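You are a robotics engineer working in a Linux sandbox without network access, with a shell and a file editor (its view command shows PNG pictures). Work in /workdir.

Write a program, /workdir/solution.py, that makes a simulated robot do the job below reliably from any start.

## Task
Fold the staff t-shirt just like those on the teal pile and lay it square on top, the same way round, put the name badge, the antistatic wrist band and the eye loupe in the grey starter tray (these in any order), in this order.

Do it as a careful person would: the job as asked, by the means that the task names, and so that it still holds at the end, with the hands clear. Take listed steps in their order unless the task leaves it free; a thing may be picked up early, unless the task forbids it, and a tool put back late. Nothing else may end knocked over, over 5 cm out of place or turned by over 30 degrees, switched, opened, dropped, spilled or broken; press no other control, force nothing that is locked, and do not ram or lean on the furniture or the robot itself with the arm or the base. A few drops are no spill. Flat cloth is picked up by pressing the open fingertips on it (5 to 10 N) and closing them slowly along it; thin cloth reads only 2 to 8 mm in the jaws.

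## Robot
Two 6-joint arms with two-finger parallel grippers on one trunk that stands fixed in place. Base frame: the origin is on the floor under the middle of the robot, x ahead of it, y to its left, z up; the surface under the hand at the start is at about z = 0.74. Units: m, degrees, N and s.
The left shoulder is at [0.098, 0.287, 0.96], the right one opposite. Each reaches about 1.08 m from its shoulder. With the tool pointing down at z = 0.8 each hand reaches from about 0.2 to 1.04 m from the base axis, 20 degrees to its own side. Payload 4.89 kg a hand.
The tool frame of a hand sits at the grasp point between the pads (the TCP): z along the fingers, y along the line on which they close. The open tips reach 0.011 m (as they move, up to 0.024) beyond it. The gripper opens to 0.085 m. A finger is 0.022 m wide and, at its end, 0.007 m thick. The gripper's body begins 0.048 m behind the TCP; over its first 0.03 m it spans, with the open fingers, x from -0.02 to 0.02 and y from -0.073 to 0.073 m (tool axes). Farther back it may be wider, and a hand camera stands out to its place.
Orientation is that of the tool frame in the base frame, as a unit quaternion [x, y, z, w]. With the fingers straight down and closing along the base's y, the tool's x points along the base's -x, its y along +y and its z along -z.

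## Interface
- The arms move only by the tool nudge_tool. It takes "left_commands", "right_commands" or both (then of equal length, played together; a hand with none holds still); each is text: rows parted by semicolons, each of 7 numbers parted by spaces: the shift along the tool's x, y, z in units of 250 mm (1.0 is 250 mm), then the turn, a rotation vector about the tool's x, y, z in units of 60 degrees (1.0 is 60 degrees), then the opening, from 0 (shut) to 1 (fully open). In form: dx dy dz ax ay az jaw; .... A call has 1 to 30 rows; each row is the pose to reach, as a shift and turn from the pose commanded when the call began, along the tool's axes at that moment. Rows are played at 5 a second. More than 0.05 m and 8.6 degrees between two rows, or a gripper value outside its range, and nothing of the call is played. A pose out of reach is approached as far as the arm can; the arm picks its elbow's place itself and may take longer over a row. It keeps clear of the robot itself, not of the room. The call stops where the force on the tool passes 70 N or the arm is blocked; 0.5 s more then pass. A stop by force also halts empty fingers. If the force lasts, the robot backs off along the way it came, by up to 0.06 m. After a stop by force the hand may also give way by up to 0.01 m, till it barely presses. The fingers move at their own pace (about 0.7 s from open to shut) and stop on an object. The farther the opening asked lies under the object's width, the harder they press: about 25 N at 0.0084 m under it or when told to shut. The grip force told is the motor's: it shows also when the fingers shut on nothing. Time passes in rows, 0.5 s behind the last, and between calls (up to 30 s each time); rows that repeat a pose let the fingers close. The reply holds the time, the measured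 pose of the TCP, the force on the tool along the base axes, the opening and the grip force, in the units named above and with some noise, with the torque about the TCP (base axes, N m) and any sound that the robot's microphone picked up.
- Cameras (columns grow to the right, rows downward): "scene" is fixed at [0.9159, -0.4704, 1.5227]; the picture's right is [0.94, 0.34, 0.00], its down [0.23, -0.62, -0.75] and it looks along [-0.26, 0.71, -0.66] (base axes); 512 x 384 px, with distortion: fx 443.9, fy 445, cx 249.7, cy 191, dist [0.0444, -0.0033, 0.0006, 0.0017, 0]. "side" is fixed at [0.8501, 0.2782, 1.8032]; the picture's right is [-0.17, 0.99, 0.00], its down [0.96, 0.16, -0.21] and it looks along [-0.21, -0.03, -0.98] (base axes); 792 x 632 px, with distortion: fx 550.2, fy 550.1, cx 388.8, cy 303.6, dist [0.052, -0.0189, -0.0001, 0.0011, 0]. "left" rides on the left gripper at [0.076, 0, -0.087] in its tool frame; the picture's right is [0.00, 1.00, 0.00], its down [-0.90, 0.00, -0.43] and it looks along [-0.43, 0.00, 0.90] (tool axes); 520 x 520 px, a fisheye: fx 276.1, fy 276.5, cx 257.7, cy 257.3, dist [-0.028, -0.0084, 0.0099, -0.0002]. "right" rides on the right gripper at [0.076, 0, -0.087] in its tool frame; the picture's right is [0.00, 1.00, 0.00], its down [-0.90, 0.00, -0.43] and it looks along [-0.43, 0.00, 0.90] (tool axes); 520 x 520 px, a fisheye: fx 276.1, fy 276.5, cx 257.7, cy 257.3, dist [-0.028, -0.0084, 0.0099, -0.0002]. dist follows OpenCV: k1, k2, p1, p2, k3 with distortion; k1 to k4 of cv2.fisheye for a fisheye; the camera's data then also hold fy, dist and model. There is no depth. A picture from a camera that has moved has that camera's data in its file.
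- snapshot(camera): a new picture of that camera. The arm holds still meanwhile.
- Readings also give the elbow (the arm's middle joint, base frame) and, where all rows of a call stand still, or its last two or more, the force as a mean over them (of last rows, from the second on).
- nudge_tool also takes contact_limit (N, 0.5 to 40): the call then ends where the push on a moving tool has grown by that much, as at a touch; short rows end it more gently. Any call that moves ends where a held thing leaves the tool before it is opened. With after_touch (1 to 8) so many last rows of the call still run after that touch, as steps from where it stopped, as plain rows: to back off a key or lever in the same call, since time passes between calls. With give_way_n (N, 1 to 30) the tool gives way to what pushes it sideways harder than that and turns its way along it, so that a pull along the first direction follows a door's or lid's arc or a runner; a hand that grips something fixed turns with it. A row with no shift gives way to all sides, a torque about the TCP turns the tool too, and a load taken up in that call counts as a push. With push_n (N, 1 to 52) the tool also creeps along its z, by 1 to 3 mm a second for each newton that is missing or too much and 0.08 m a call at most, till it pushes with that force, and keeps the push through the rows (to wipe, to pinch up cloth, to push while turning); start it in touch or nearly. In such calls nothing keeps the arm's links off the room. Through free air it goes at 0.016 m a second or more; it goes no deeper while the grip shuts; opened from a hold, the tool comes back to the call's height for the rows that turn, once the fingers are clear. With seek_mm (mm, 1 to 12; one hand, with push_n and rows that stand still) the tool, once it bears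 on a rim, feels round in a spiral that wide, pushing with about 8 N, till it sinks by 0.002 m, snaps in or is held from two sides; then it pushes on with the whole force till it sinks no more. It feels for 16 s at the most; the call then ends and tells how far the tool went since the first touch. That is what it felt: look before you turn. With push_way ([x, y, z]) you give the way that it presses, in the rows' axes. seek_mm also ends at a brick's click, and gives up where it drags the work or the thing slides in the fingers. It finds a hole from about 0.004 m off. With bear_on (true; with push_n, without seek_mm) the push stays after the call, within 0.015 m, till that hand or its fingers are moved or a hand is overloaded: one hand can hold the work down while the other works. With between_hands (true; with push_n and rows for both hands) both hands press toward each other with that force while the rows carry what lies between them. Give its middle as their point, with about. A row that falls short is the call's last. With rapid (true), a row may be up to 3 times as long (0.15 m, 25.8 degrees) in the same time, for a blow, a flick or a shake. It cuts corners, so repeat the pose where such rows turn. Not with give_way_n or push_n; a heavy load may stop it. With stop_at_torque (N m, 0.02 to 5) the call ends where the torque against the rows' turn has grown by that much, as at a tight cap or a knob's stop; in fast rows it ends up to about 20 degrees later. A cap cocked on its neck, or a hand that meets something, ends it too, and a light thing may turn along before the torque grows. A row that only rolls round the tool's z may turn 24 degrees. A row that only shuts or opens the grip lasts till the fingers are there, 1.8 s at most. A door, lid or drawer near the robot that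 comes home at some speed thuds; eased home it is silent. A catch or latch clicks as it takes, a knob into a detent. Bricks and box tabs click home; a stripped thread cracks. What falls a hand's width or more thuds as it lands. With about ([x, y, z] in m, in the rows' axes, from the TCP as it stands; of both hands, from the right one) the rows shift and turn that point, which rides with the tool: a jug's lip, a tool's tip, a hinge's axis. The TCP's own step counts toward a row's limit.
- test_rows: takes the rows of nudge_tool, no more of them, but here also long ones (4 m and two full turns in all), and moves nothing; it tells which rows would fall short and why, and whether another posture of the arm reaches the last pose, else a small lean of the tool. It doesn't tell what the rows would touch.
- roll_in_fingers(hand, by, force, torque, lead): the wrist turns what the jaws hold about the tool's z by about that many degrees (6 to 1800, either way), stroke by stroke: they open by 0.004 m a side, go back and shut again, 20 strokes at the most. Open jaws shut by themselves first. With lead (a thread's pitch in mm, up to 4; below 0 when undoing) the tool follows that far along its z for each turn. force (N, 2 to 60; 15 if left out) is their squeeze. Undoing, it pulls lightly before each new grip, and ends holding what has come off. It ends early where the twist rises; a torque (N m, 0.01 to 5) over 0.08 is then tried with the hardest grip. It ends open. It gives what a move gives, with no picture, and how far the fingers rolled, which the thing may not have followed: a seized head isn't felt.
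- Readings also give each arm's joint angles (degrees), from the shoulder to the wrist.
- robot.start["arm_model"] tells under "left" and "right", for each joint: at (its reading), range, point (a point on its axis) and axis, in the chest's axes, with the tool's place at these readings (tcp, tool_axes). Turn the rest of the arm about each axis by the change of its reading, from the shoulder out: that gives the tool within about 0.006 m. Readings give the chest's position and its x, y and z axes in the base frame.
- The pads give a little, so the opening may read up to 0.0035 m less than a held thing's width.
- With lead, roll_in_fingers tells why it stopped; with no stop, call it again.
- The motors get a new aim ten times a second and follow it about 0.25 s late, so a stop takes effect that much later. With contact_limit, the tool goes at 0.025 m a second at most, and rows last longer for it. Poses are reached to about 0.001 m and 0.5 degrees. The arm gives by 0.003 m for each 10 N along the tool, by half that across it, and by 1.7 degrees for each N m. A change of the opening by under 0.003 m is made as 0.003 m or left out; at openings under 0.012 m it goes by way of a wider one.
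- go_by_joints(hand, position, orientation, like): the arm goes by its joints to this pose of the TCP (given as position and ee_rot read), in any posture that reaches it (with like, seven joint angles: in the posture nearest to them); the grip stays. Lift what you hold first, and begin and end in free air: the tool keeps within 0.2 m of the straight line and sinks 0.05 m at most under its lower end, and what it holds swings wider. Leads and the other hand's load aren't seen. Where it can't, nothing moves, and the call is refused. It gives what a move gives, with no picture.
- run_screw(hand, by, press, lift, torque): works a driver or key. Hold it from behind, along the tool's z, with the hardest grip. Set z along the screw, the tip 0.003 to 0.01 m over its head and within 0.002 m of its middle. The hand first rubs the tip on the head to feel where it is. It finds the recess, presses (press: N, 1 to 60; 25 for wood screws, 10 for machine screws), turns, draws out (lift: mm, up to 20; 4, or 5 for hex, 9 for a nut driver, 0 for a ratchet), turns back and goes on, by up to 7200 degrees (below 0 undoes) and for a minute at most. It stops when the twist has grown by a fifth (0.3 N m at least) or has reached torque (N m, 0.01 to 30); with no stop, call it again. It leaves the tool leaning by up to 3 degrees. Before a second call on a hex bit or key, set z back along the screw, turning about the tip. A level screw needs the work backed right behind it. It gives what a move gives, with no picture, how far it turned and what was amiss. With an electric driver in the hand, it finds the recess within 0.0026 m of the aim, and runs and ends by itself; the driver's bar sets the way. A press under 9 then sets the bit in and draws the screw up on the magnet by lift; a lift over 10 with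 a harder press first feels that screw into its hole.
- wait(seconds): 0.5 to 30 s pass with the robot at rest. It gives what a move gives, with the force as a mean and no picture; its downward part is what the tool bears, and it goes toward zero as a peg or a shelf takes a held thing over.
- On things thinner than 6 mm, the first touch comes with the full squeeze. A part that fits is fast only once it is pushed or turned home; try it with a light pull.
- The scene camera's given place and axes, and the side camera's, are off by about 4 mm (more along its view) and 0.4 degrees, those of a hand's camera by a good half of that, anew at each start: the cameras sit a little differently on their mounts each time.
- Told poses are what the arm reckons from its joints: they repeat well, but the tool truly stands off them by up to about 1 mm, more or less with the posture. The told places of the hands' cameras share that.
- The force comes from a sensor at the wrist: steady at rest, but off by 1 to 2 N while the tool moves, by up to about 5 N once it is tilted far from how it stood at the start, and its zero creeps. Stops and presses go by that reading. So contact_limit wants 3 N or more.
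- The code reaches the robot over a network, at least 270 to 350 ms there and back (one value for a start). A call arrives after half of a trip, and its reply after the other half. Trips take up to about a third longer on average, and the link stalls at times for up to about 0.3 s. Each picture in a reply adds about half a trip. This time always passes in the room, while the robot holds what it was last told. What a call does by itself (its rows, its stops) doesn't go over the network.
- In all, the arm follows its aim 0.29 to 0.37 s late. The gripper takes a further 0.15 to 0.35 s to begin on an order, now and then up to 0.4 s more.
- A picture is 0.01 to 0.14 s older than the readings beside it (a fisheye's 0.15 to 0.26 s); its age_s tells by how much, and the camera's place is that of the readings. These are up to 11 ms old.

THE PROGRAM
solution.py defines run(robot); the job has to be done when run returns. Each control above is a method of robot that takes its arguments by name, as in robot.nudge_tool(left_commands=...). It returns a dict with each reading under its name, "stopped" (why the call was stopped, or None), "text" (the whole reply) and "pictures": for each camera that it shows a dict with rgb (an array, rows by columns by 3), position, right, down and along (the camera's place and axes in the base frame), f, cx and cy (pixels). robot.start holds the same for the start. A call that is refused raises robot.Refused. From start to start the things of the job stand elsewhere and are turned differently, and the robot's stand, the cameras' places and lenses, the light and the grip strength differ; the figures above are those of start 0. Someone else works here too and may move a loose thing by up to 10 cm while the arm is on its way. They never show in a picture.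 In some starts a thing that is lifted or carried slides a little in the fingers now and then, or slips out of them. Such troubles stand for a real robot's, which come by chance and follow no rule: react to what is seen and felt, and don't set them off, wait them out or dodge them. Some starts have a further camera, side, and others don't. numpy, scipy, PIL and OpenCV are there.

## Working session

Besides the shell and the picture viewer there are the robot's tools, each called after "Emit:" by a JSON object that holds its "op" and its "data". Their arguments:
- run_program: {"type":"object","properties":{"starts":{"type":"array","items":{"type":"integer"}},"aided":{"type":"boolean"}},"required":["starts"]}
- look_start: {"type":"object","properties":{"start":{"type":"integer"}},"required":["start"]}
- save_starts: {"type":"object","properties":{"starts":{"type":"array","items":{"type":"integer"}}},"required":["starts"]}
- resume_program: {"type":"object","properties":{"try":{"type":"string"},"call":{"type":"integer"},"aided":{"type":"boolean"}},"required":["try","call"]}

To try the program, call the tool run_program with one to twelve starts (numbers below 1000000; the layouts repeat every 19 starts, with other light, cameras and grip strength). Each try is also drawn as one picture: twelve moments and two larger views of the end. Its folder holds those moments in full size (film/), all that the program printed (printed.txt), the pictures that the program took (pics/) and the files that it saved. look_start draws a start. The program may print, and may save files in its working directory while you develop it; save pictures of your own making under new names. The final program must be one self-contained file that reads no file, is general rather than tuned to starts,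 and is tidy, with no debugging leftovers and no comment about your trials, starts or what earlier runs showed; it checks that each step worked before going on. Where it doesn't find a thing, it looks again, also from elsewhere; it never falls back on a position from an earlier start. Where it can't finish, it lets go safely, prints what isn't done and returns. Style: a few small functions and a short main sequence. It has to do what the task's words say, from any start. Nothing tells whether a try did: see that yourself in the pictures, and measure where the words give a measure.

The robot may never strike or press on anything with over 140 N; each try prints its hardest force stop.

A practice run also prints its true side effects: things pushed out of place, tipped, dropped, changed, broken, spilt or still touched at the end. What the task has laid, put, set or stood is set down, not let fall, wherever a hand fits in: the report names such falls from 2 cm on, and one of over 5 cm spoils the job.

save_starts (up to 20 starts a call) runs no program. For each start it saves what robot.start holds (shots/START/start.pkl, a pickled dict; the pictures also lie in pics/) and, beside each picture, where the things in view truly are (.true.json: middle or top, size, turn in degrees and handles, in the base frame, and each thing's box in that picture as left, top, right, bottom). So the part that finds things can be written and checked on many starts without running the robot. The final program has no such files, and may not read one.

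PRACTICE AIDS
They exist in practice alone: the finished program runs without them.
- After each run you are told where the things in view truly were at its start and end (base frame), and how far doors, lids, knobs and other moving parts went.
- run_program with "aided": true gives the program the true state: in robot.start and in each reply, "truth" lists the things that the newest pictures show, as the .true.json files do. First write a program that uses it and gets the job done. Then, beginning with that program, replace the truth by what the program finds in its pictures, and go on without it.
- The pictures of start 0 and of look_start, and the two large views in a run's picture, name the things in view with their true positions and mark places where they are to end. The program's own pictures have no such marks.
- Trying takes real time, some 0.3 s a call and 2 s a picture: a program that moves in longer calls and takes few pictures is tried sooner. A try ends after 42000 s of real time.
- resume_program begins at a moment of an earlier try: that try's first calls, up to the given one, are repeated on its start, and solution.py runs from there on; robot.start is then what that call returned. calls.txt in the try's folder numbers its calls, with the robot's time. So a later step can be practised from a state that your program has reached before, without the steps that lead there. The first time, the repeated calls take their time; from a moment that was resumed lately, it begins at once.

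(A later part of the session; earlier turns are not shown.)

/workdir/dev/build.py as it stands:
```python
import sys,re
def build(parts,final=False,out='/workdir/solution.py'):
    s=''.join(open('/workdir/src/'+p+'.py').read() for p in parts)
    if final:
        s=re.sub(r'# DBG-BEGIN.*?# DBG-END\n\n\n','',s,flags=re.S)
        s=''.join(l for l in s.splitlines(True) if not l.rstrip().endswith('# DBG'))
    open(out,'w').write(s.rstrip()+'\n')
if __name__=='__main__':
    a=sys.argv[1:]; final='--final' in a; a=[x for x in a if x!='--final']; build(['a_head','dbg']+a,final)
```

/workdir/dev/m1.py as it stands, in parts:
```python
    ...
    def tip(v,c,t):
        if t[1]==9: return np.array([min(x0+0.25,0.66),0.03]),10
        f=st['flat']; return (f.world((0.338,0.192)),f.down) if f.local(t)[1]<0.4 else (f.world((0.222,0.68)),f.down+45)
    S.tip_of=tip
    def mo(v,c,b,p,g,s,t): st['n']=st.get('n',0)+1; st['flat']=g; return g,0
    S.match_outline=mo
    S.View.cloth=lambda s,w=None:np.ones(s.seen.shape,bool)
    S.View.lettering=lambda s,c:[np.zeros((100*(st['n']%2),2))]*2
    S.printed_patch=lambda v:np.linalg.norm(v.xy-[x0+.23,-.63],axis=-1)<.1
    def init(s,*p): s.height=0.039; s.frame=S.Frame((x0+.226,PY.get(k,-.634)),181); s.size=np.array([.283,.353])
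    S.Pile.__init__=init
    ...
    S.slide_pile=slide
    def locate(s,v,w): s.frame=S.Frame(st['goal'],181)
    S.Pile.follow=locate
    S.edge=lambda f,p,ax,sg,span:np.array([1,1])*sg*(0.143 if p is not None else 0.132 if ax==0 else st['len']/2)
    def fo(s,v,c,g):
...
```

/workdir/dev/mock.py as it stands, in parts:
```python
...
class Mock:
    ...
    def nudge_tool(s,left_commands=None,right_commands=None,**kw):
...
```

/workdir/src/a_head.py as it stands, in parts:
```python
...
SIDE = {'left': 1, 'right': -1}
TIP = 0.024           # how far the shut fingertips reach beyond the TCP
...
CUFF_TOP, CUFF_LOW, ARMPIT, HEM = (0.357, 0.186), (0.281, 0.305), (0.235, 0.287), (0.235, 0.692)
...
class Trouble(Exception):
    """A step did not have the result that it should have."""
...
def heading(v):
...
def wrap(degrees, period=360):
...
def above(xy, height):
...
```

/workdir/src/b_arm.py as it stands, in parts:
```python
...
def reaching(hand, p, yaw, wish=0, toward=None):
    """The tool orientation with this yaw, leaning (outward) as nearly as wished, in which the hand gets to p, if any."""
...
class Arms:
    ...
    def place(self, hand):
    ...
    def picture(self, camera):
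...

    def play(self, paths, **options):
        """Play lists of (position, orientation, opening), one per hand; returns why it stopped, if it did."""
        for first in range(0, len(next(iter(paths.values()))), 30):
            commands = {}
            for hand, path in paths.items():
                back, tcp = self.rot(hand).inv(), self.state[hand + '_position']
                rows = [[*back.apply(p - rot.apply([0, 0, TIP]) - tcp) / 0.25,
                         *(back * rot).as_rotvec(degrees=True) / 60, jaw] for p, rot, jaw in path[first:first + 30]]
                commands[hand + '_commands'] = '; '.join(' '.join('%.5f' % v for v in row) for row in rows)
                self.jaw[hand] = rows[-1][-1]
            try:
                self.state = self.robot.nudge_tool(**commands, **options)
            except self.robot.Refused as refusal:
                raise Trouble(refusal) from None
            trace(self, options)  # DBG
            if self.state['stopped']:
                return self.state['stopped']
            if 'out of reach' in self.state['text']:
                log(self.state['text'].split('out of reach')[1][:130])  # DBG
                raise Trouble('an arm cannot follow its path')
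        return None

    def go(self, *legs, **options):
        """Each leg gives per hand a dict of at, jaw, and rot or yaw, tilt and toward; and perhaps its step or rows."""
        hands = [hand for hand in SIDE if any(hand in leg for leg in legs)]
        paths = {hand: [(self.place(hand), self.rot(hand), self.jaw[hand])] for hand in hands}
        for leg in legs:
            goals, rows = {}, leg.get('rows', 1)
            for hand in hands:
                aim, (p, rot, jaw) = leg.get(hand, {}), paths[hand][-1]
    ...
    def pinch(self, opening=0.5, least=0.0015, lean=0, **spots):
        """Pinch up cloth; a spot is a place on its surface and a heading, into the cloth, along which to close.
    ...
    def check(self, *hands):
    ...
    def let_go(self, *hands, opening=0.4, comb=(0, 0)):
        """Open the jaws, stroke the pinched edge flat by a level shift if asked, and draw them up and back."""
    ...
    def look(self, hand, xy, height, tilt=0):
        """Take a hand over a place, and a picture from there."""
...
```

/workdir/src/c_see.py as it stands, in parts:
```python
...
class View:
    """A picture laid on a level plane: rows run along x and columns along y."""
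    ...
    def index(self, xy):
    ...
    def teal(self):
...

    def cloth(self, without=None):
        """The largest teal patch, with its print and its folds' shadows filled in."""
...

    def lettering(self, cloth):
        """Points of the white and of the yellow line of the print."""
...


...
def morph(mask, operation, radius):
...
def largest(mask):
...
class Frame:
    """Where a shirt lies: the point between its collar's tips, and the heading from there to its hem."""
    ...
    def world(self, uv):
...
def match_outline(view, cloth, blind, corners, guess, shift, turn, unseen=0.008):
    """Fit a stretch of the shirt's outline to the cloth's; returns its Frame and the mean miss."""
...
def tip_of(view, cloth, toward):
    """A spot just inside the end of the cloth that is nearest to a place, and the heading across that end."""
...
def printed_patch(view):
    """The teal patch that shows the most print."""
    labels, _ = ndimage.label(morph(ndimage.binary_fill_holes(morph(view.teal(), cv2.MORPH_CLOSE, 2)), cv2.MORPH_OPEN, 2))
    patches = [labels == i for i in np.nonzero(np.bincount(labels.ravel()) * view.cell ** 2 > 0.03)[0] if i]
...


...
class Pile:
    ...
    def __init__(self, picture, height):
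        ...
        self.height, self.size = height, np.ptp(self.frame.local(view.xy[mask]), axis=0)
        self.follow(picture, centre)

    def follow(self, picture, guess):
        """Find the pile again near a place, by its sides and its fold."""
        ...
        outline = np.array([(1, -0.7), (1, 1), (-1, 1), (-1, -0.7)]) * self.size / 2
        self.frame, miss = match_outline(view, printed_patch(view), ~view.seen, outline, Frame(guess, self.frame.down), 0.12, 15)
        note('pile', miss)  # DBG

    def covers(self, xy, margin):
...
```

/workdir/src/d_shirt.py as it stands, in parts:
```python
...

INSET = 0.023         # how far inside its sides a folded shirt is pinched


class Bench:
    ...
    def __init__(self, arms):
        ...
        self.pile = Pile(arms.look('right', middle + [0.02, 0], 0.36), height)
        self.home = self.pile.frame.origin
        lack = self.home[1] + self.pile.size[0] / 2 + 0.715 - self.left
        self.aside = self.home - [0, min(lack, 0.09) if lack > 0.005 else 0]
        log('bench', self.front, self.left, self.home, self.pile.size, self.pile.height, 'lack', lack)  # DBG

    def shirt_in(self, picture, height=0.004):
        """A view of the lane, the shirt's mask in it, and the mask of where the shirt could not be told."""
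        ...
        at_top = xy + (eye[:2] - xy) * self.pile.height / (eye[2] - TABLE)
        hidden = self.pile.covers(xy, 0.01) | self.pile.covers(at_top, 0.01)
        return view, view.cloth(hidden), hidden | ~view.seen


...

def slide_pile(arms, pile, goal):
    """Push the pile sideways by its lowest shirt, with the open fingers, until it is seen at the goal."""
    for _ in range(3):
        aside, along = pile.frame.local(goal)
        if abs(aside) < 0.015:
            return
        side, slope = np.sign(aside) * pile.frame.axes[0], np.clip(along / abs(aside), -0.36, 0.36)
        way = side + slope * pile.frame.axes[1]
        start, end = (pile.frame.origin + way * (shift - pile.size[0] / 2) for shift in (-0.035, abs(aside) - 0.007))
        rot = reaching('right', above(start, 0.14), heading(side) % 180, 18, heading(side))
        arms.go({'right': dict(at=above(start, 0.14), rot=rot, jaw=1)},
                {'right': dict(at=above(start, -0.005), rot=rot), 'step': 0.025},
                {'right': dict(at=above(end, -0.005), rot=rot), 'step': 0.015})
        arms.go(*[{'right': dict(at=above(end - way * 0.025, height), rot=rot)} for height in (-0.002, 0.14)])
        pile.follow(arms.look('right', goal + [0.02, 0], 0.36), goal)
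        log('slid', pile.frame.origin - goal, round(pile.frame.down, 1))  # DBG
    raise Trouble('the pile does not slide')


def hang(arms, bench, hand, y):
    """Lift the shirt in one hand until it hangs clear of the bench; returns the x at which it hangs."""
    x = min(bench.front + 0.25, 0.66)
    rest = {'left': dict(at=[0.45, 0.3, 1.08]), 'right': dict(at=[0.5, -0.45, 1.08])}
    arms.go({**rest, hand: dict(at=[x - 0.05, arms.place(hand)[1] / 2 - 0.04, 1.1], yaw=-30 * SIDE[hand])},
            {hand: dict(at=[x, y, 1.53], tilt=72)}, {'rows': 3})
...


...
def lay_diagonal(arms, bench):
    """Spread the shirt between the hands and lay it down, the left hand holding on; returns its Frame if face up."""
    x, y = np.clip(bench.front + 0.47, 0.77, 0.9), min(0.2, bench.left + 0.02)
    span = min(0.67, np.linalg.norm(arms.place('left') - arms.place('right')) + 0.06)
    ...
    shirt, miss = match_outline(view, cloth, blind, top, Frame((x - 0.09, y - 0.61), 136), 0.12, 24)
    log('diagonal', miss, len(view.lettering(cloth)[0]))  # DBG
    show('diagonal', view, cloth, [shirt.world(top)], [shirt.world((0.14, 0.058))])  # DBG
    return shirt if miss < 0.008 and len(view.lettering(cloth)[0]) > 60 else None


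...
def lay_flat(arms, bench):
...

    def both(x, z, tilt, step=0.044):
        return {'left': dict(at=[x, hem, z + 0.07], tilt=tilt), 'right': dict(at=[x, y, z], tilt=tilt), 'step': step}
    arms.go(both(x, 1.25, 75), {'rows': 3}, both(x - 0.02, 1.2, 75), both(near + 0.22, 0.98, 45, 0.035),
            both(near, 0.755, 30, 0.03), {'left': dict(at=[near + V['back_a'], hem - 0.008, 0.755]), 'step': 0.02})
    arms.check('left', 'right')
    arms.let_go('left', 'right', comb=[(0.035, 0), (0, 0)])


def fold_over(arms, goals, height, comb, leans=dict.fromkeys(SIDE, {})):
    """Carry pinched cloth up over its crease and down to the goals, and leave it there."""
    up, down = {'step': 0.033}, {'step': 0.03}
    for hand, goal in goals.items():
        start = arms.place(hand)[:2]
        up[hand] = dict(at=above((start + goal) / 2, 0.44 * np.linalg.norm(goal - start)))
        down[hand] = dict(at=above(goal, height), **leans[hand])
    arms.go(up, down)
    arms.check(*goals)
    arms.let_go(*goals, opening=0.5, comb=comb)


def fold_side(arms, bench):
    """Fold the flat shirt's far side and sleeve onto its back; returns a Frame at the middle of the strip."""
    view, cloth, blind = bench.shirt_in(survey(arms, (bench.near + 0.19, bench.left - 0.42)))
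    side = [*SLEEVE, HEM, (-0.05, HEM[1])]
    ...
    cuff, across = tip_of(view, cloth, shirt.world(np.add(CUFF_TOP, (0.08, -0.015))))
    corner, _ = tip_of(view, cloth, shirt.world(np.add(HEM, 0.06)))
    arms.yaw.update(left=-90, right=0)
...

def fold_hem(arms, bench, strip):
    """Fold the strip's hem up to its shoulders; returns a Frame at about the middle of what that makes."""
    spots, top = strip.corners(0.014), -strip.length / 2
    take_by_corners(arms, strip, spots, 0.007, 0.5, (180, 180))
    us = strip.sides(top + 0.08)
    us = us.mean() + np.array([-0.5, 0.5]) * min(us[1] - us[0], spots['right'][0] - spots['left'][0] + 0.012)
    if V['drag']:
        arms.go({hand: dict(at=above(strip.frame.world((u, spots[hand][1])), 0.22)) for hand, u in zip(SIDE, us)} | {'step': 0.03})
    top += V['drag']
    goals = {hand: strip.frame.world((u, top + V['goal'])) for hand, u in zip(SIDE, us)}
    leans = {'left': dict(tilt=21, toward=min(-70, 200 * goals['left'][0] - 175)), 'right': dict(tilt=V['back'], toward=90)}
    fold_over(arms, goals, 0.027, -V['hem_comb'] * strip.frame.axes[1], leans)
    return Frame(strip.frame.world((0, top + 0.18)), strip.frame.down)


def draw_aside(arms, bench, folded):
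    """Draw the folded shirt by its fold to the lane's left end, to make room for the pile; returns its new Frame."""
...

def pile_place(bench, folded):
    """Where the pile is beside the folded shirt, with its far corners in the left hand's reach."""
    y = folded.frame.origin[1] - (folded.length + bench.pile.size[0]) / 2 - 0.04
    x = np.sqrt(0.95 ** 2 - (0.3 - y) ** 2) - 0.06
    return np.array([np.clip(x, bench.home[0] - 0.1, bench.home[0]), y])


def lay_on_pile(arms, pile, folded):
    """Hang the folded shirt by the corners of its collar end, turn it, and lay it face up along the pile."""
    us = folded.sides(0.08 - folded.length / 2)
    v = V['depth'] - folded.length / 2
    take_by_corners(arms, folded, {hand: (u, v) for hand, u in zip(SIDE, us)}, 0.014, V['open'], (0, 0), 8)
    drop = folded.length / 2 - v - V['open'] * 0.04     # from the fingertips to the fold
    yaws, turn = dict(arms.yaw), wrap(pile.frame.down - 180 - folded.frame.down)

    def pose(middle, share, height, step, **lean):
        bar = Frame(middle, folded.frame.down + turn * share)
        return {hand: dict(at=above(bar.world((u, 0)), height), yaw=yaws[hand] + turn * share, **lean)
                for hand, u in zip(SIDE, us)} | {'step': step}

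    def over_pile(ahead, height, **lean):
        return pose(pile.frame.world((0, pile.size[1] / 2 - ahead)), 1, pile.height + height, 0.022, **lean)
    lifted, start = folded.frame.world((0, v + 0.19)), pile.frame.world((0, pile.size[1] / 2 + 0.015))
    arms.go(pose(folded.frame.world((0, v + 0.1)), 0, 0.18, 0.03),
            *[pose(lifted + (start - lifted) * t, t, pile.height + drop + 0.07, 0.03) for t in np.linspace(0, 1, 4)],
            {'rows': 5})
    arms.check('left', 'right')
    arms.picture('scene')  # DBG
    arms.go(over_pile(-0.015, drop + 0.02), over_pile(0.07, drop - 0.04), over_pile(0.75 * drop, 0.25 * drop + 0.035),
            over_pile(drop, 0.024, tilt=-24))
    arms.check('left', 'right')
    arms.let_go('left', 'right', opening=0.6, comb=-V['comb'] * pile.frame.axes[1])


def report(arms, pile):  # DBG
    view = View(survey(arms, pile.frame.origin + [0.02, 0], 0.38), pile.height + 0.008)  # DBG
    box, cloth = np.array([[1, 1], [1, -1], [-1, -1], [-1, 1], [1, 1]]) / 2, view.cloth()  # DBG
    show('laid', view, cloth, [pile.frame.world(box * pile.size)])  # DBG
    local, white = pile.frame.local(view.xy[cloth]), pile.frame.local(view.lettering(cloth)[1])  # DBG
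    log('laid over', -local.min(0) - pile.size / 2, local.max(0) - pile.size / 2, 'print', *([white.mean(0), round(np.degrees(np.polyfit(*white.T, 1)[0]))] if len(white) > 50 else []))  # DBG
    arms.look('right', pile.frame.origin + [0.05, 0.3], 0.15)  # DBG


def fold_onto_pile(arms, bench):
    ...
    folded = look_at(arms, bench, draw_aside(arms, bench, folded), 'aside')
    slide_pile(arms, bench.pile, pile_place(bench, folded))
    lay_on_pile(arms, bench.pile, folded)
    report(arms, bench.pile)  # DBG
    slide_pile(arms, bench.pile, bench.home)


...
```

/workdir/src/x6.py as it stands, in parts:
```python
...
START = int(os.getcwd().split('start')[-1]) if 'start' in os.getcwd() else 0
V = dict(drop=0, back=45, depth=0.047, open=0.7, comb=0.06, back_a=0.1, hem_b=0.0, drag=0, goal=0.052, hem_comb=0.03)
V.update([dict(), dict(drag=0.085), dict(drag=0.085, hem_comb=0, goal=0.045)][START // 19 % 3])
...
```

```bash
cd /workdir && cat > dev/ed.py <<'E'
def sub(path, old, new):
    s=open(path).read(); assert s.count(old)==1,(path,old,s.count(old)); open(path,'w').write(s.replace(old,new))
def between(path, a, b, new):
    s=open(path).read(); i=s.index(a); j=s.index(b,i+1) if b else len(s); open(path,'w').write(s[:i]+new+s[j:])
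c='/workdir/src/c_see.py'; d='/workdir/src/d_shirt.py'; b='/workdir/src/b_arm.py'; x='/workdir/src/x6.py'; m='/workdir/dev/m1.py'
E
cp src/d_shirt.py dev/d_shirt_022.py && PYTHONPATH=dev python3 - <<'E'
from ed import *
sub(c,'''        self.frame, miss = match_outline(view, printed_patch(view), ~view.seen, outline, Frame(guess, self.frame.down), 0.12, 15)
''','''        self.frame, miss = match_outline(view, view.patches(), ~view.seen, outline, Frame(guess, self.frame.down), 0.12, 15)
''')
between(c,"    def cloth(self","    def lettering",'''    def patches(self, without=False):
        """All teal patches, with their print and their folds' shadows filled in."""
        mask = ndimage.binary_fill_holes(morph(self.teal() & ~np.asarray(without), cv2.MORPH_CLOSE, 2))
        return morph(mask, cv2.MORPH_OPEN, 2)

    def cloth(self, without=False):
        return largest(self.patches(without))

''')
sub(c,"ndimage.label(morph(ndimage.binary_fill_holes(morph(view.teal(), cv2.MORPH_CLOSE, 2)), cv2.MORPH_OPEN, 2))","ndimage.label(view.patches())")
sub(c,"        self.follow(picture, centre)\n","        self.follow(picture, centre)\n        self.home = self.frame\n")
sub(d,'''        self.home = self.pile.frame.origin
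        lack = self.home[1] + self.pile.size[0] / 2 + 0.715 - self.left
        self.aside = self.home - [0, min(lack, 0.09) if lack > 0.005 else 0]
        log('bench', self.front, self.left, self.home, self.pile.size, self.pile.height, 'lack', lack)  # DBG
''','''        lack = self.pile.home.origin[1] + self.pile.size[0] / 2 + 0.72 - self.left
        self.aside = self.pile.home.origin - [0, np.clip(lack, 0, 0.09)]
        note('bench', self.front, self.left, self.pile.home.origin, self.pile.size, self.pile.height, 'lack', lack)  # DBG
''')
sub(d,"hidden = self.pile.covers(xy, 0.01) | self.pile.covers(at_top, 0.01)","hidden = self.pile.covers(xy, 0.01) | self.pile.covers(at_top, 0.01) | (xy[..., 1] > self.left + 0.014)")
between(d,"def slide_pile","def hang",'''def slide_pile(arms, pile, goal):
    """Push the pile squarely by its lowest shirt, with the open fingers, until it is seen at the goal."""
    for _ in range(4):
        off = pile.home.local(goal) - pile.home.local(pile.frame.origin)
        axis = np.argmax(np.abs(off) / PILE_PLAY)
        if abs(off[axis]) < PILE_PLAY[axis]:
            return
        way = np.sign(off[axis]) * pile.home.axes[axis]
        start, end = (pile.frame.origin + way * (shift - pile.size[axis] / 2) for shift in (-0.04, abs(off[axis]) - 0.007))
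        rot = reaching('right', above(start, -0.005), wrap(heading(way) - 45, 180) + 45, 18, heading(way))
        arms.go({'right': dict(at=above(start, 0.14), rot=rot, jaw=1)},
                {'right': dict(at=above(start, -0.005), rot=rot), 'step': 0.025},
                {'right': dict(at=above(end, -0.005), rot=rot), 'step': 0.015})
        arms.go(*[{'right': dict(at=above(end - way * 0.025, height), rot=rot)} for height in (-0.002, 0.14)])
        there = pile.frame.origin + way * abs(off[axis])
        pile.follow(arms.look('right', there + [0.02, 0], 0.36), there)
        log('slid', pile.frame.origin - goal, round(pile.frame.down, 1))  # DBG
    raise Trouble('the pile does not slide')


''')
sub(d,"INSET = 0.023         # how far inside its sides a folded shirt is pinched\n","INSET = 0.023         # how far inside its sides a folded shirt is pinched\nPILE_PLAY = 0.015, 0.03       # how far the pile may stand off its goal, sideways and lengthways\n")
sub(d,"x = min(bench.front + 0.25, 0.66)","x = min(bench.front + 0.25, 0.74)")
sub(d,"dict(at=[x - 0.05, arms.place(hand)[1] / 2 - 0.04, 1.1]","dict(at=[x - 0.02, arms.place(hand)[1] / 2 - 0.04, 1.1]")
sub(d,"np.clip(bench.front + 0.47, 0.77, 0.9)","np.clip(bench.front + 0.48, 0.77, 0.99)")
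sub(d,'''    log('diagonal', miss, len(view.lettering(cloth)[0]))  # DBG
''','''    if cloth.sum() * view.cell ** 2 < 0.05:
        raise Trouble('the shirt has slid off the bench')
    log('diagonal', miss, len(view.lettering(cloth)[0]))  # DBG
''')
between(d,"    arms.go(both(x, 1.25, 75)","def fold_over",'''    arms.go(both(x, 1.25, 75), {'rows': 3}, both(x - 0.02, 1.2, 75), both(near + 0.22, 0.98, 45, 0.035),
            both(near, 0.755, 30, 0.03),
            {'left': dict(at=[near + 0.088, hem + V['taut'] - 0.008, 0.755]), 'step': 0.02,
             'right': dict(at=[near, y - 0.6 * V['taut'], 0.755], tilt=30)})
    arms.check('left', 'right')
    arms.let_go('left', comb=(0.035, 0))
    if V['relay']:
        view, cloth, _ = bench.shirt_in(arms.picture('left'))
        spot, _ = tip_of(view, cloth, (near - 0.08, hem + 0.08))
        show('corner', view, cloth, points=[spot])  # DBG
        arms.pinch(left=(above(spot, 0.008), 0))
        ends = {'left': spot[1] + 0.004, 'right': y - 0.004}
        arms.go(*[{hand: dict(at=[near + ahead, ends[hand], z], tilt=30) for hand in SIDE} | {'step': 0.03}
                  for ahead, z in ((0.12, 0.91), (0.12, 0.91), (0.07, 0.81), (0, 0.755))])
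        arms.check('left', 'right')
        arms.let_go('left', 'right')
    else:
        arms.let_go('right')


''')
between(d,"def fold_over","def fold_side",'''def fold_over(arms, goals, height, comb, lean=0):
    """Carry pinched cloth up over its crease and down to the goals, the left hand leaning as asked; leave it there."""
    up, down = {'step': 0.033}, {'step': 0.03}
    for hand, goal in goals.items():
        start, tilt = arms.place(hand)[:2], lean * (hand == 'left')
        up[hand] = dict(at=above((start + goal) / 2, 0.44 * np.linalg.norm(goal - start)), tilt=tilt)
        down[hand] = dict(at=above(goal, height), tilt=tilt)
    arms.go(up, down)
    arms.check(*goals)
    arms.let_go(*goals, opening=0.5, comb=comb)


''')
sub(d,"shirt.world(np.add(HEM, 0.06)))","shirt.world(V['seam']))")
between(d,"def fold_hem","def draw_aside",'''def fold_hem(arms, bench, strip):
    """Fold the strip's hem up to its shoulders; returns a Frame at about the middle of what that makes.

    Lifting the hem first draws the shoulders a hand's width nearer, into the left hand's reach.
    """
    spots, top = strip.corners(0.014), -strip.length / 2
    take_by_corners(arms, strip, spots, 0.007, 0.5, (180, 180))
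    arms.go({hand: dict(at=arms.place(hand) + [0, 0, 0.215], rot=arms.rot(hand)) for hand in SIDE} | {'step': 0.03})
    shift = strip.sides(top + 0.1).mean() - np.mean([u for u, _ in spots.values()])
    goals = {hand: strip.frame.world((u + shift - 0.003 * SIDE[hand], top + V['goal'])) for hand, (u, _) in spots.items()}
    fold_over(arms, goals, 0.025, -V['hem_comb'] * strip.frame.axes[1], 21)
    return Frame(strip.frame.world((0, top + 0.26)), strip.frame.down)


''')
between(d,"def pile_place","def report",'''def pile_place(bench, folded):
    """Where the pile is beside the folded shirt, with its far corners in the left hand's reach."""
    y = folded.frame.origin[1] - (folded.length + bench.pile.size[0]) / 2 - 0.04
    x, home = np.sqrt(0.95 ** 2 - (0.3 - y) ** 2) - 0.06, bench.pile.home.origin[0]
    return np.array([np.clip(x, home - 0.09, home), y])


def swing_of(arms, bar, height, width):
    """How far the fold of the hanging shirt is to one side of the bar that the hands make."""
    view = View(arms.picture('left'), height)
    local = bar.local(view.xy[view.patches()])
    below = local[np.abs(local[:, 1]) < 0.06, 0]
    show('hanging', view, view.patches(), [bar.world([(-0.15, 0), (0.15, 0)])])  # DBG
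    log('hanging', below.min() + width / 2, 'lying', int(((local[:, 1] < -0.09) & (local[:, 1] > -0.18) & (local[:, 0] < 0)).sum()))  # DBG
    if not len(below):
        raise Trouble('the shirt does not hang from the hands')
    return np.clip(below.min() + width / 2, -0.03, 0.03)


def lay_on_pile(arms, pile, folded):
    """Hang the folded shirt by its shoulders and the hem on them, turn it, and lay it face up along the pile."""
    depth = np.clip(2 * folded.length - 0.628, 0.075, 0.135)      # from the collar to just past the hem
    gap = min(V['gap'], depth - 0.017)
    v, drop = depth - gap / 2 - folded.length / 2, folded.length - depth + 0.012
    us = folded.sides(v + 0.02)
    take_by_corners(arms, folded, {hand: (u, v) for hand, u in zip(SIDE, us)}, 0.014, gap / 0.085, (0, 0), 8)
    yaws, turn, high = dict(arms.yaw), wrap(pile.frame.down - 180 - folded.frame.down), pile.height + drop + 0.06
    lifted, start = folded.frame.world((0, v + 0.17)), pile.frame.world((0, pile.size[1] / 2 + 0.012))
    lead = 0    # how much further from the fold than the right hand the left one holds

    def pose(middle, share, height, laid=0, step=0.03):
        bar = Frame(middle, folded.frame.down + turn * share)
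        return {hand: dict(at=above(bar.world((u, laid * SIDE[hand] * lead / 2)), height + (1 - laid) * SIDE[hand] * lead / 2),
                           yaw=yaws[hand] + turn * share, tilt=15 * (hand == 'left'))
                for hand, u in zip(SIDE, us - us.mean())} | {'step': step}

    def over_pile(ahead, height):
        return pose(pile.frame.world((0, pile.size[1] / 2 - ahead)), 1, pile.height + height, max(0, ahead / drop), 0.022)
    arms.go(pose(folded.frame.world((us.mean(), v + 0.09)), 0, 0.17), pose(lifted, 0, high), {'rows': 6})
    arms.check('left', 'right')
    lead = swing_of(arms, Frame(lifted, folded.frame.down), high - drop, folded.widths[1]) * (us[1] - us[0]) / drop
    arms.go(pose(lifted, 0, high), {'rows': 5}); swing_of(arms, Frame(lifted, folded.frame.down), high - drop, folded.widths[1])  # DBG
    arms.go(*[pose(lifted + (start - lifted) * t, t, high) for t in np.linspace(0, 1, 4)], {'rows': 5})
    arms.check('left', 'right')
    arms.go(over_pile(-0.012, drop + 0.01), over_pile(0.07, drop - 0.05), over_pile(0.75 * drop, 0.25 * drop + 0.035),
            over_pile(drop, 0.026))
    arms.check('left', 'right')
    arms.let_go('left', 'right', opening=0.6, comb=(0.01 - depth) * pile.frame.axes[1])


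''')
sub(d,'''    slide_pile(arms, bench.pile, pile_place(bench, folded))
''','''    place, home = pile_place(bench, folded), bench.pile.home.origin
    for goal in (home[0], place[1]), place:
        slide_pile(arms, bench.pile, goal)
''')
sub(d,"    slide_pile(arms, bench.pile, bench.home)\n","    for goal in (home[0], place[1]), home:\n        slide_pile(arms, bench.pile, goal)\n")
sub(d,"    arms.look('right', pile.frame.origin + [0.05, 0.3], 0.15)  # DBG\n","")
between(b,"    def play","    def go",'''    def play(self, paths, **options):
        """Play lists of (position, orientation, opening), one per hand; returns why it stopped, if it did."""
        first = 0
        while first < len(next(iter(paths.values()))):
            commands = {}
            for hand, path in paths.items():
                back, tcp = self.rot(hand).inv(), self.state[hand + '_position']
                rows = [[*back.apply(p - rot.apply([0, 0, TIP]) - tcp) / 0.25,
                         *(back * rot).as_rotvec(degrees=True) / 60, jaw] for p, rot, jaw in path[first:first + 30]]
                commands[hand + '_commands'] = '; '.join(' '.join('%.5f' % v for v in row) for row in rows)
                self.jaw[hand] = rows[-1][-1]
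            try:
                self.state = self.robot.nudge_tool(**commands, **options)
            except self.robot.Refused as refusal:
                raise Trouble(refusal) from None
            trace(self, options)  # DBG
            stopped = self.state['stopped']
            if stopped and 'left the tool' in stopped and all(self.jaw[hand] == 1 for hand in paths):
                first += np.argmin([np.linalg.norm(p - self.place(hand)) for p, *_ in path[first:first + 30]])
            elif stopped:
                return stopped
            elif 'out of reach' in self.state['text']:
                log(self.state['text'].split('out of reach')[1][:130])  # DBG
                raise Trouble('an arm cannot follow its path')
            else:
                first += 30
        return None

''')
between(x,'V = dict','def run','''V = dict(drop=0, hem_b=0.0, goal=0.167, hem_comb=0.06, taut=0.014, relay=0, gap=0.08, seam=(0.295, 0.752))
if START % 2: V.update(taut=0, relay=1)
if START // 2 % 2: V.update(gap=0.06)
if START // 4 % 3 == 0: V.update(seam=(0.33, 0.56), hem_b=0.01)


''')
sub(m,"s.size=np.array([.283,.353])","s.size=np.array([.283,.353]); s.home=s.frame")
sub(m,"s.frame=S.Frame(st['goal'],181)","s.frame=S.Frame(w,181)")
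sub(m,"    S.tip_of=tip\n","    S.tip_of=lambda v,c,t:(np.array([t[0]+0.12,t[1]-0.09]),0) if t[0]<max(x0+0.055,0.38) and t[1]!=9 else tip(v,c,t)\n    S.swing_of=lambda *a:0.02\n")
sub(m,"else 0.132 if ax==0","else float(os.environ.get('HALF',0.126)) if ax==0")
sub(m,"S.View.cloth=lambda s,w=None:np.ones(s.seen.shape,bool)","S.View.cloth=lambda s,w=None:np.ones(s.seen.shape,bool); S.log=S.log")
sub(m,"np.array([min(x0+0.25,0.66),0.03])","np.array([min(x0+0.25,0.74),0.03])")
E
python3 dev/build.py b_arm c_see d_shirt e_things x6 && cd dev && VAR="dict(relay=1)" python3 m1.py 0 2 12 15 8 4 5 18
```

```text
== start 0 0.425
time 260 calls 89
== start 2 0.225
time 237 calls 81
== start 12 0.525
  !! call 57 {'arms': 0.014} {'left': [0.61, 0.18, 0.78], 'right': [0.81, 0.17, 0.78]}
  !! call 58 {'arms': 0.008} {'left': [0.61, 0.2, 0.88], 'right': [0.8, 0.19, 0.88]}
  !! call 66 {'right reach': -0.031} {'right': [0.84, -0.32, 0.76]}
time 253 calls 87
== start 15 0.225
  !! call 40 {'left trunk': -0.002} {'left': [0.37, 0.12, 0.78], 'right': [0.38, -0.52, 0.78]}
  !! call 41 {'left trunk': -0.002} {'left': [0.36, 0.13, 0.87], 'right': [0.38, -0.52, 0.88]}
time 237 calls 81
== start 8 0.475
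  !! call 52 {'right reach': -0.2} {'left': [0.56, 0.12, 0.99], 'right': [0.7, 0.08, 0.84]}
time 261 calls 89
== start 4 0.325
time 224 calls 77
== start 5 0.475
  !! call 49 {'right reach': -0.188} {'left': [0.56, 0.22, 0.99], 'right': [0.71, 0.18, 0.84]}
time 249 calls 86
== start 18 0.375
  !! call 52 {'right reach': -0.103} {'left': [0.46, 0.22, 0.99], 'right': [0.64, 0.2, 0.91]}
  !! call 53 {'right jump': -26.611} {'left': [0.45, -0.29, 0.79], 'right': [0.67, -0.29, 0.79]}
time 237 calls 81
```

```bash
cd /workdir; wc -l src/*.py; cat src/a_head.py src/b_arm.py
```

```text
    44 src/a_head.py
   193 src/b_arm.py
   201 src/c_see.py
   369 src/d_shirt.py
    36 src/dbg.py
   151 src/e_things.py
    83 src/x1.py
   174 src/x2.py
   193 src/x3.py
    11 src/x4.py
    11 src/x5.py
    26 src/x6.py
    32 src/x7.py
    15 src/x8.py
  1539 total
"""Fold the staff t-shirt onto its pile, then put the three small things in the starter tray."""
from typing import NamedTuple

import cv2
import numpy as np
from scipy import ndimage, stats
from scipy.spatial.transform import Rotation, Slerp
import time, pickle  # DBG

TABLE = 0.74          # height of the bench top
CELL = 0.002          # pixel size of the top views
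SIDE = {'left': 1, 'right': -1}
TIP = 0.024           # how far the shut fingertips reach beyond the TCP

# Half of the flat shirt's outline: (distance from its middle line, distance below the collar's tips).
NECK, COLLAR, SHOULDER = (0.077, 0.0), (0.090, 0.015), (0.207, 0.075)
CUFF_TOP, CUFF_LOW, ARMPIT, HEM = (0.357, 0.186), (0.281, 0.305), (0.235, 0.287), (0.235, 0.692)
SLEEVE = [COLLAR, SHOULDER, CUFF_TOP, CUFF_LOW, ARMPIT, (0.235, 0.35)]


class Trouble(Exception):
    """A step did not have the result that it should have."""


def unit(v):
    return np.asarray(v, float) / (np.linalg.norm(v) + 1e-12)


def heading(v):
    return np.degrees(np.arctan2(v[1], v[0]))


def ray(degrees):
    return np.array([np.cos(np.radians(degrees)), np.sin(np.radians(degrees))])


def wrap(degrees, period=360):
    return (degrees + period / 2) % period - period / 2


def above(xy, height):
    return np.array([xy[0], xy[1], TABLE + height])


# ---------------------------------------------------------------- arms

def tool(yaw=0.0, tilt=0.0, toward=0.0):
    """Fingers down, turned by yaw (0: closing along y), then tipped by tilt toward a heading."""
    axis = np.append(ray(toward - 90), 0)
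    return Rotation.from_rotvec(axis * tilt, degrees=True) * Rotation.from_euler('z', yaw, degrees=True) \
        * Rotation.from_quat([0, 1, 0, 0])


def bearing(hand, p):
    return heading([p[0] - 0.06, p[1] - 0.42 * SIDE[hand]])


def wrist(p, rot):
    return p - rot.apply([0, 0, 0.242 + TIP])


def fits(hand, p, rot):
    """Whether the arm reaches this pose and keeps within the robot's own width on the wall's side."""
    root = np.array([0.06, 0.42 * SIDE[hand], 0.96])
    z, joint = rot.apply([0, 0, 1]), wrist(p, rot) - root
    swing = heading(joint) + SIDE[hand] * np.degrees(np.arcsin(min(1, 0.134 / np.hypot(*joint[:2]))))
    ahead, across = np.append(ray(swing), 0), np.append(ray(swing + 90), 0)
    link = unit(np.cross(z, across))
    out, up = (joint - 0.1 * link) @ ahead, (joint - 0.1 * link)[2]
    span = np.hypot(out, up)
    if not 0.2 < span < 0.802:
        return False
    elbow = 0.425 * np.cos(np.arctan2(up, out) + np.arccos((span ** 2 + 0.027) / (0.85 * span)))
    roll = np.degrees(np.arctan2(rot.apply([1, 0, 0]) @ np.cross(link, z), -rot.apply([1, 0, 0]) @ link))
    return abs(roll) < 165 and root[1] + max(out * ahead[1], elbow * ahead[1]) < 0.485


def reaching(hand, p, yaw, wish=0, toward=None):
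    """The tool orientation with this yaw, leaning (outward) as nearly as wished, in which the hand gets to p, if any."""
    toward = bearing(hand, p) if toward is None else toward
    tilts = sorted(range(-30, 91, 3), key=lambda tilt: abs(tilt - wish))
    return next((rot for rot in (tool(yaw, tilt, toward) for tilt in tilts) if fits(hand, p, rot)), None)


def pinching(hand, p, closing, lean, yaw_near, wrists):
    """The (yaw, orientation) that gets to p and closes most nearly along a heading, with level tips but for a lean."""
    first = yaw_near + wrap(closing - 90 - yaw_near, 180)
    choices = [(abs(change) + 1.5 * abs(tilt) + abs(flip) / 6, first + change + flip, tilt)
               for change in range(-90, 91, 10) for flip in (-180, 0, 180)
               for tilt in range(-60, 34, 3)]    # the camera is on top for a negative tilt
    for _, yaw, tilt in sorted(choices):
        rot = Rotation.from_rotvec([*lean * ray(closing - 90), 0], degrees=True) * tool(yaw, tilt, yaw)
        if abs(yaw - bearing(hand, p)) < 180 and fits(hand, p, rot) \
                and all(np.linalg.norm(wrist(p, rot) - other) > 0.21 for other in wrists):
            return yaw, rot
    raise Trouble('the cloth is out of reach')


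class Arms:
    """The robot's two hands, moved along straight legs; a hand's place is that of its shut fingertips."""

    def __init__(self, robot):
        self.robot, self.state = robot, robot.start
        self.jaw = {hand: min(1.0, self.width(hand) / 0.085) for hand in SIDE}
        self.jaw = {hand: 0.0 if self.state[hand + '_grasp_force'] > 3 else self.jaw[hand] for hand in SIDE}  # DBG
        self.yaw = {hand: 0.0 for hand in SIDE}

    def place(self, hand):
        return self.state[hand + '_position'] + self.rot(hand).apply([0, 0, TIP])

    def rot(self, hand):
        return Rotation.from_quat(self.state[hand + '_ee_rot'])

    def width(self, hand):
        return self.state[hand + '_grip_width']

    def picture(self, camera):
        return self.robot.snapshot(camera=camera)['pictures'][camera]

    def play(self, paths, **options):
        """Play lists of (position, orientation, opening), one per hand; returns why it stopped, if it did."""
        first = 0
        while first < len(next(iter(paths.values()))):
            commands = {}
            for hand, path in paths.items():
                back, tcp = self.rot(hand).inv(), self.state[hand + '_position']
                rows = [[*back.apply(p - rot.apply([0, 0, TIP]) - tcp) / 0.25,
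                         *(back * rot).as_rotvec(degrees=True) / 60, jaw] for p, rot, jaw in path[first:first + 30]]
                commands[hand + '_commands'] = '; '.join(' '.join('%.5f' % v for v in row) for row in rows)
                self.jaw[hand] = rows[-1][-1]
            try:
                self.state = self.robot.nudge_tool(**commands, **options)
            except self.robot.Refused as refusal:
                raise Trouble(refusal) from None
            trace(self, options)  # DBG
            stopped = self.state['stopped']
            if stopped and 'left the tool' in stopped and all(self.jaw[hand] == 1 for hand in paths):
                first += np.argmin([np.linalg.norm(p - self.place(hand)) for p, *_ in path[first:first + 30]])
            elif stopped:
                return stopped
            elif 'out of reach' in self.state['text']:
                log(self.state['text'].split('out of reach')[1][:130])  # DBG
                raise Trouble('an arm cannot follow its path')
            else:
                first += 30
        return None

    def go(self, *legs, **options):
        """Each leg gives per hand a dict of at, jaw, and rot or yaw, tilt and toward; and perhaps its step or rows."""
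        hands = [hand for hand in SIDE if any(hand in leg for leg in legs)]
        paths = {hand: [(self.place(hand), self.rot(hand), self.jaw[hand])] for hand in hands}
        for leg in legs:
            goals, rows = {}, leg.get('rows', 1)
            for hand in hands:
                aim, (p, rot, jaw) = leg.get(hand, {}), paths[hand][-1]
                self.yaw[hand] = aim.get('yaw', self.yaw[hand])
                at = np.array(aim.get('at', p), float)
                turned = aim.get('rot', rot)
                if 'at' in aim and 'rot' not in aim:
                    turned = reaching(hand, at, self.yaw[hand], aim.get('tilt', 0), aim.get('toward'))
                if turned is None:
                    raise Trouble(f'{at.round(2)} is out of reach for the {hand} hand')
                goals[hand] = at, turned, aim.get('jaw', jaw)
                rows = max(rows, np.linalg.norm(at - p) / leg.get('step', 0.044),
                           np.degrees((rot.inv() * turned).magnitude()) / 8)
            for hand, (at, turned, jaw) in goals.items():
                p, rot, _ = paths[hand][-1]
                between = Slerp([0, 1], Rotation.concatenate([rot, turned]))
                paths[hand] += [(p + (at - p) * t, between(t), jaw)
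                                for t in np.linspace(0, 1, int(np.ceil(rows)) + 1)[1:]]
        stopped = self.play({hand: path[1:] for hand, path in paths.items()}, **options)
        if stopped and 'contact_limit' not in options:
            raise Trouble(stopped)
        return stopped

    def press(self, hands, opening):
        """Bear straight down on the cloth while the jaws close along it."""
        ways = [self.rot(hand).inv().apply([0, 0, -1]) for hand in hands]
        if ways[0] @ ways[-1] < 0.97:
            for hand in hands:
                self.press([hand], opening)
            return
        self.play({hand: [(self.place(hand), self.rot(hand), opening * share) for share in (1, 1, 2 / 3, 1 / 3, 0, 0)]
                   for hand in hands}, push_n=7, push_way=unit(sum(ways)).round(4).tolist())

    def pinch(self, opening=0.5, least=0.0015, lean=0, **spots):
        """Pinch up cloth; a spot is a place on its surface and a heading, into the cloth, along which to close.

        A lean brings the outer finger down beside a thick edge, so that it takes the lowest layers too.
        """
        over, near, wrists = {}, {}, []
        for hand, (p, closing) in spots.items():
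            yaw, rot = pinching(hand, p, closing, lean, self.yaw[hand], wrists)
            wrists.append(wrist(p, rot))
            over[hand] = dict(at=p + [0, 0, 0.07], yaw=yaw, rot=rot, jaw=opening)
            near[hand] = dict(at=p + [0, 0, 0.002], rot=rot)
        self.go(over, {**near, 'step': 0.02})
        self.press(list(spots), opening)
        log('pinch', *[round(self.width(hand) * 1000, 1) for hand in spots])  # DBG
        for hand, (p, closing) in spots.items():
            if self.width(hand) < least:
                deeper = p + [*0.008 * ray(closing), 0.002]
                self.go({hand: dict(at=p + [0, 0, 0.01], rot=self.rot(hand), jaw=opening + 0.15), 'rows': 3},
                        {hand: dict(at=deeper, rot=self.rot(hand)), 'rows': 2})
                self.press([hand], opening + 0.15)
                log('again', round(self.width(hand) * 1000, 1))  # DBG
        self.check(*spots)

    def holds(self, hand):
        return self.jaw[hand] == 0 and self.width(hand) > 0.0006

    def check(self, *hands):
        for hand in hands:
            if not self.holds(hand):
                raise Trouble(f'the {hand} hand holds no cloth')

    def let_go(self, *hands, opening=0.4, comb=(0, 0)):
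        """Open the jaws, stroke the pinched edge flat by a level shift if asked, and draw them up and back."""
        stroke, rise = {'step': 0.015}, {}
        for hand, shift in zip(hands, np.broadcast_to(comb, (len(hands), 2))):
            rot, end = self.rot(hand), self.place(hand) + [*shift, 0]
            for leg, at in (stroke, end), (rise, end + [0, 0, 0.04] - rot.apply([0, 0, 0.06])):
                leg[hand] = dict(at=at, rot=rot) if fits(hand, at, rot) else dict(at=at)
        self.go({**{hand: dict(jaw=opening) for hand in hands}, 'rows': 3}, stroke, rise)

    def feel(self, hand, xy):
        """The height of what stands at a place."""
        self.go({hand: dict(at=above(xy, 0.11), yaw=0, jaw=0), 'rows': 4})
        self.go({hand: dict(at=above(xy, 0.005)), 'step': 0.004}, contact_limit=4)
        return self.place(hand)[2] - TABLE

    def look(self, hand, xy, height, tilt=0):
        """Take a hand over a place, and a picture from there."""
        self.go({hand: dict(at=above(xy, height), yaw=0, tilt=tilt, jaw=1), 'rows': 3}, {'rows': 2})
        return self.picture(hand)
```

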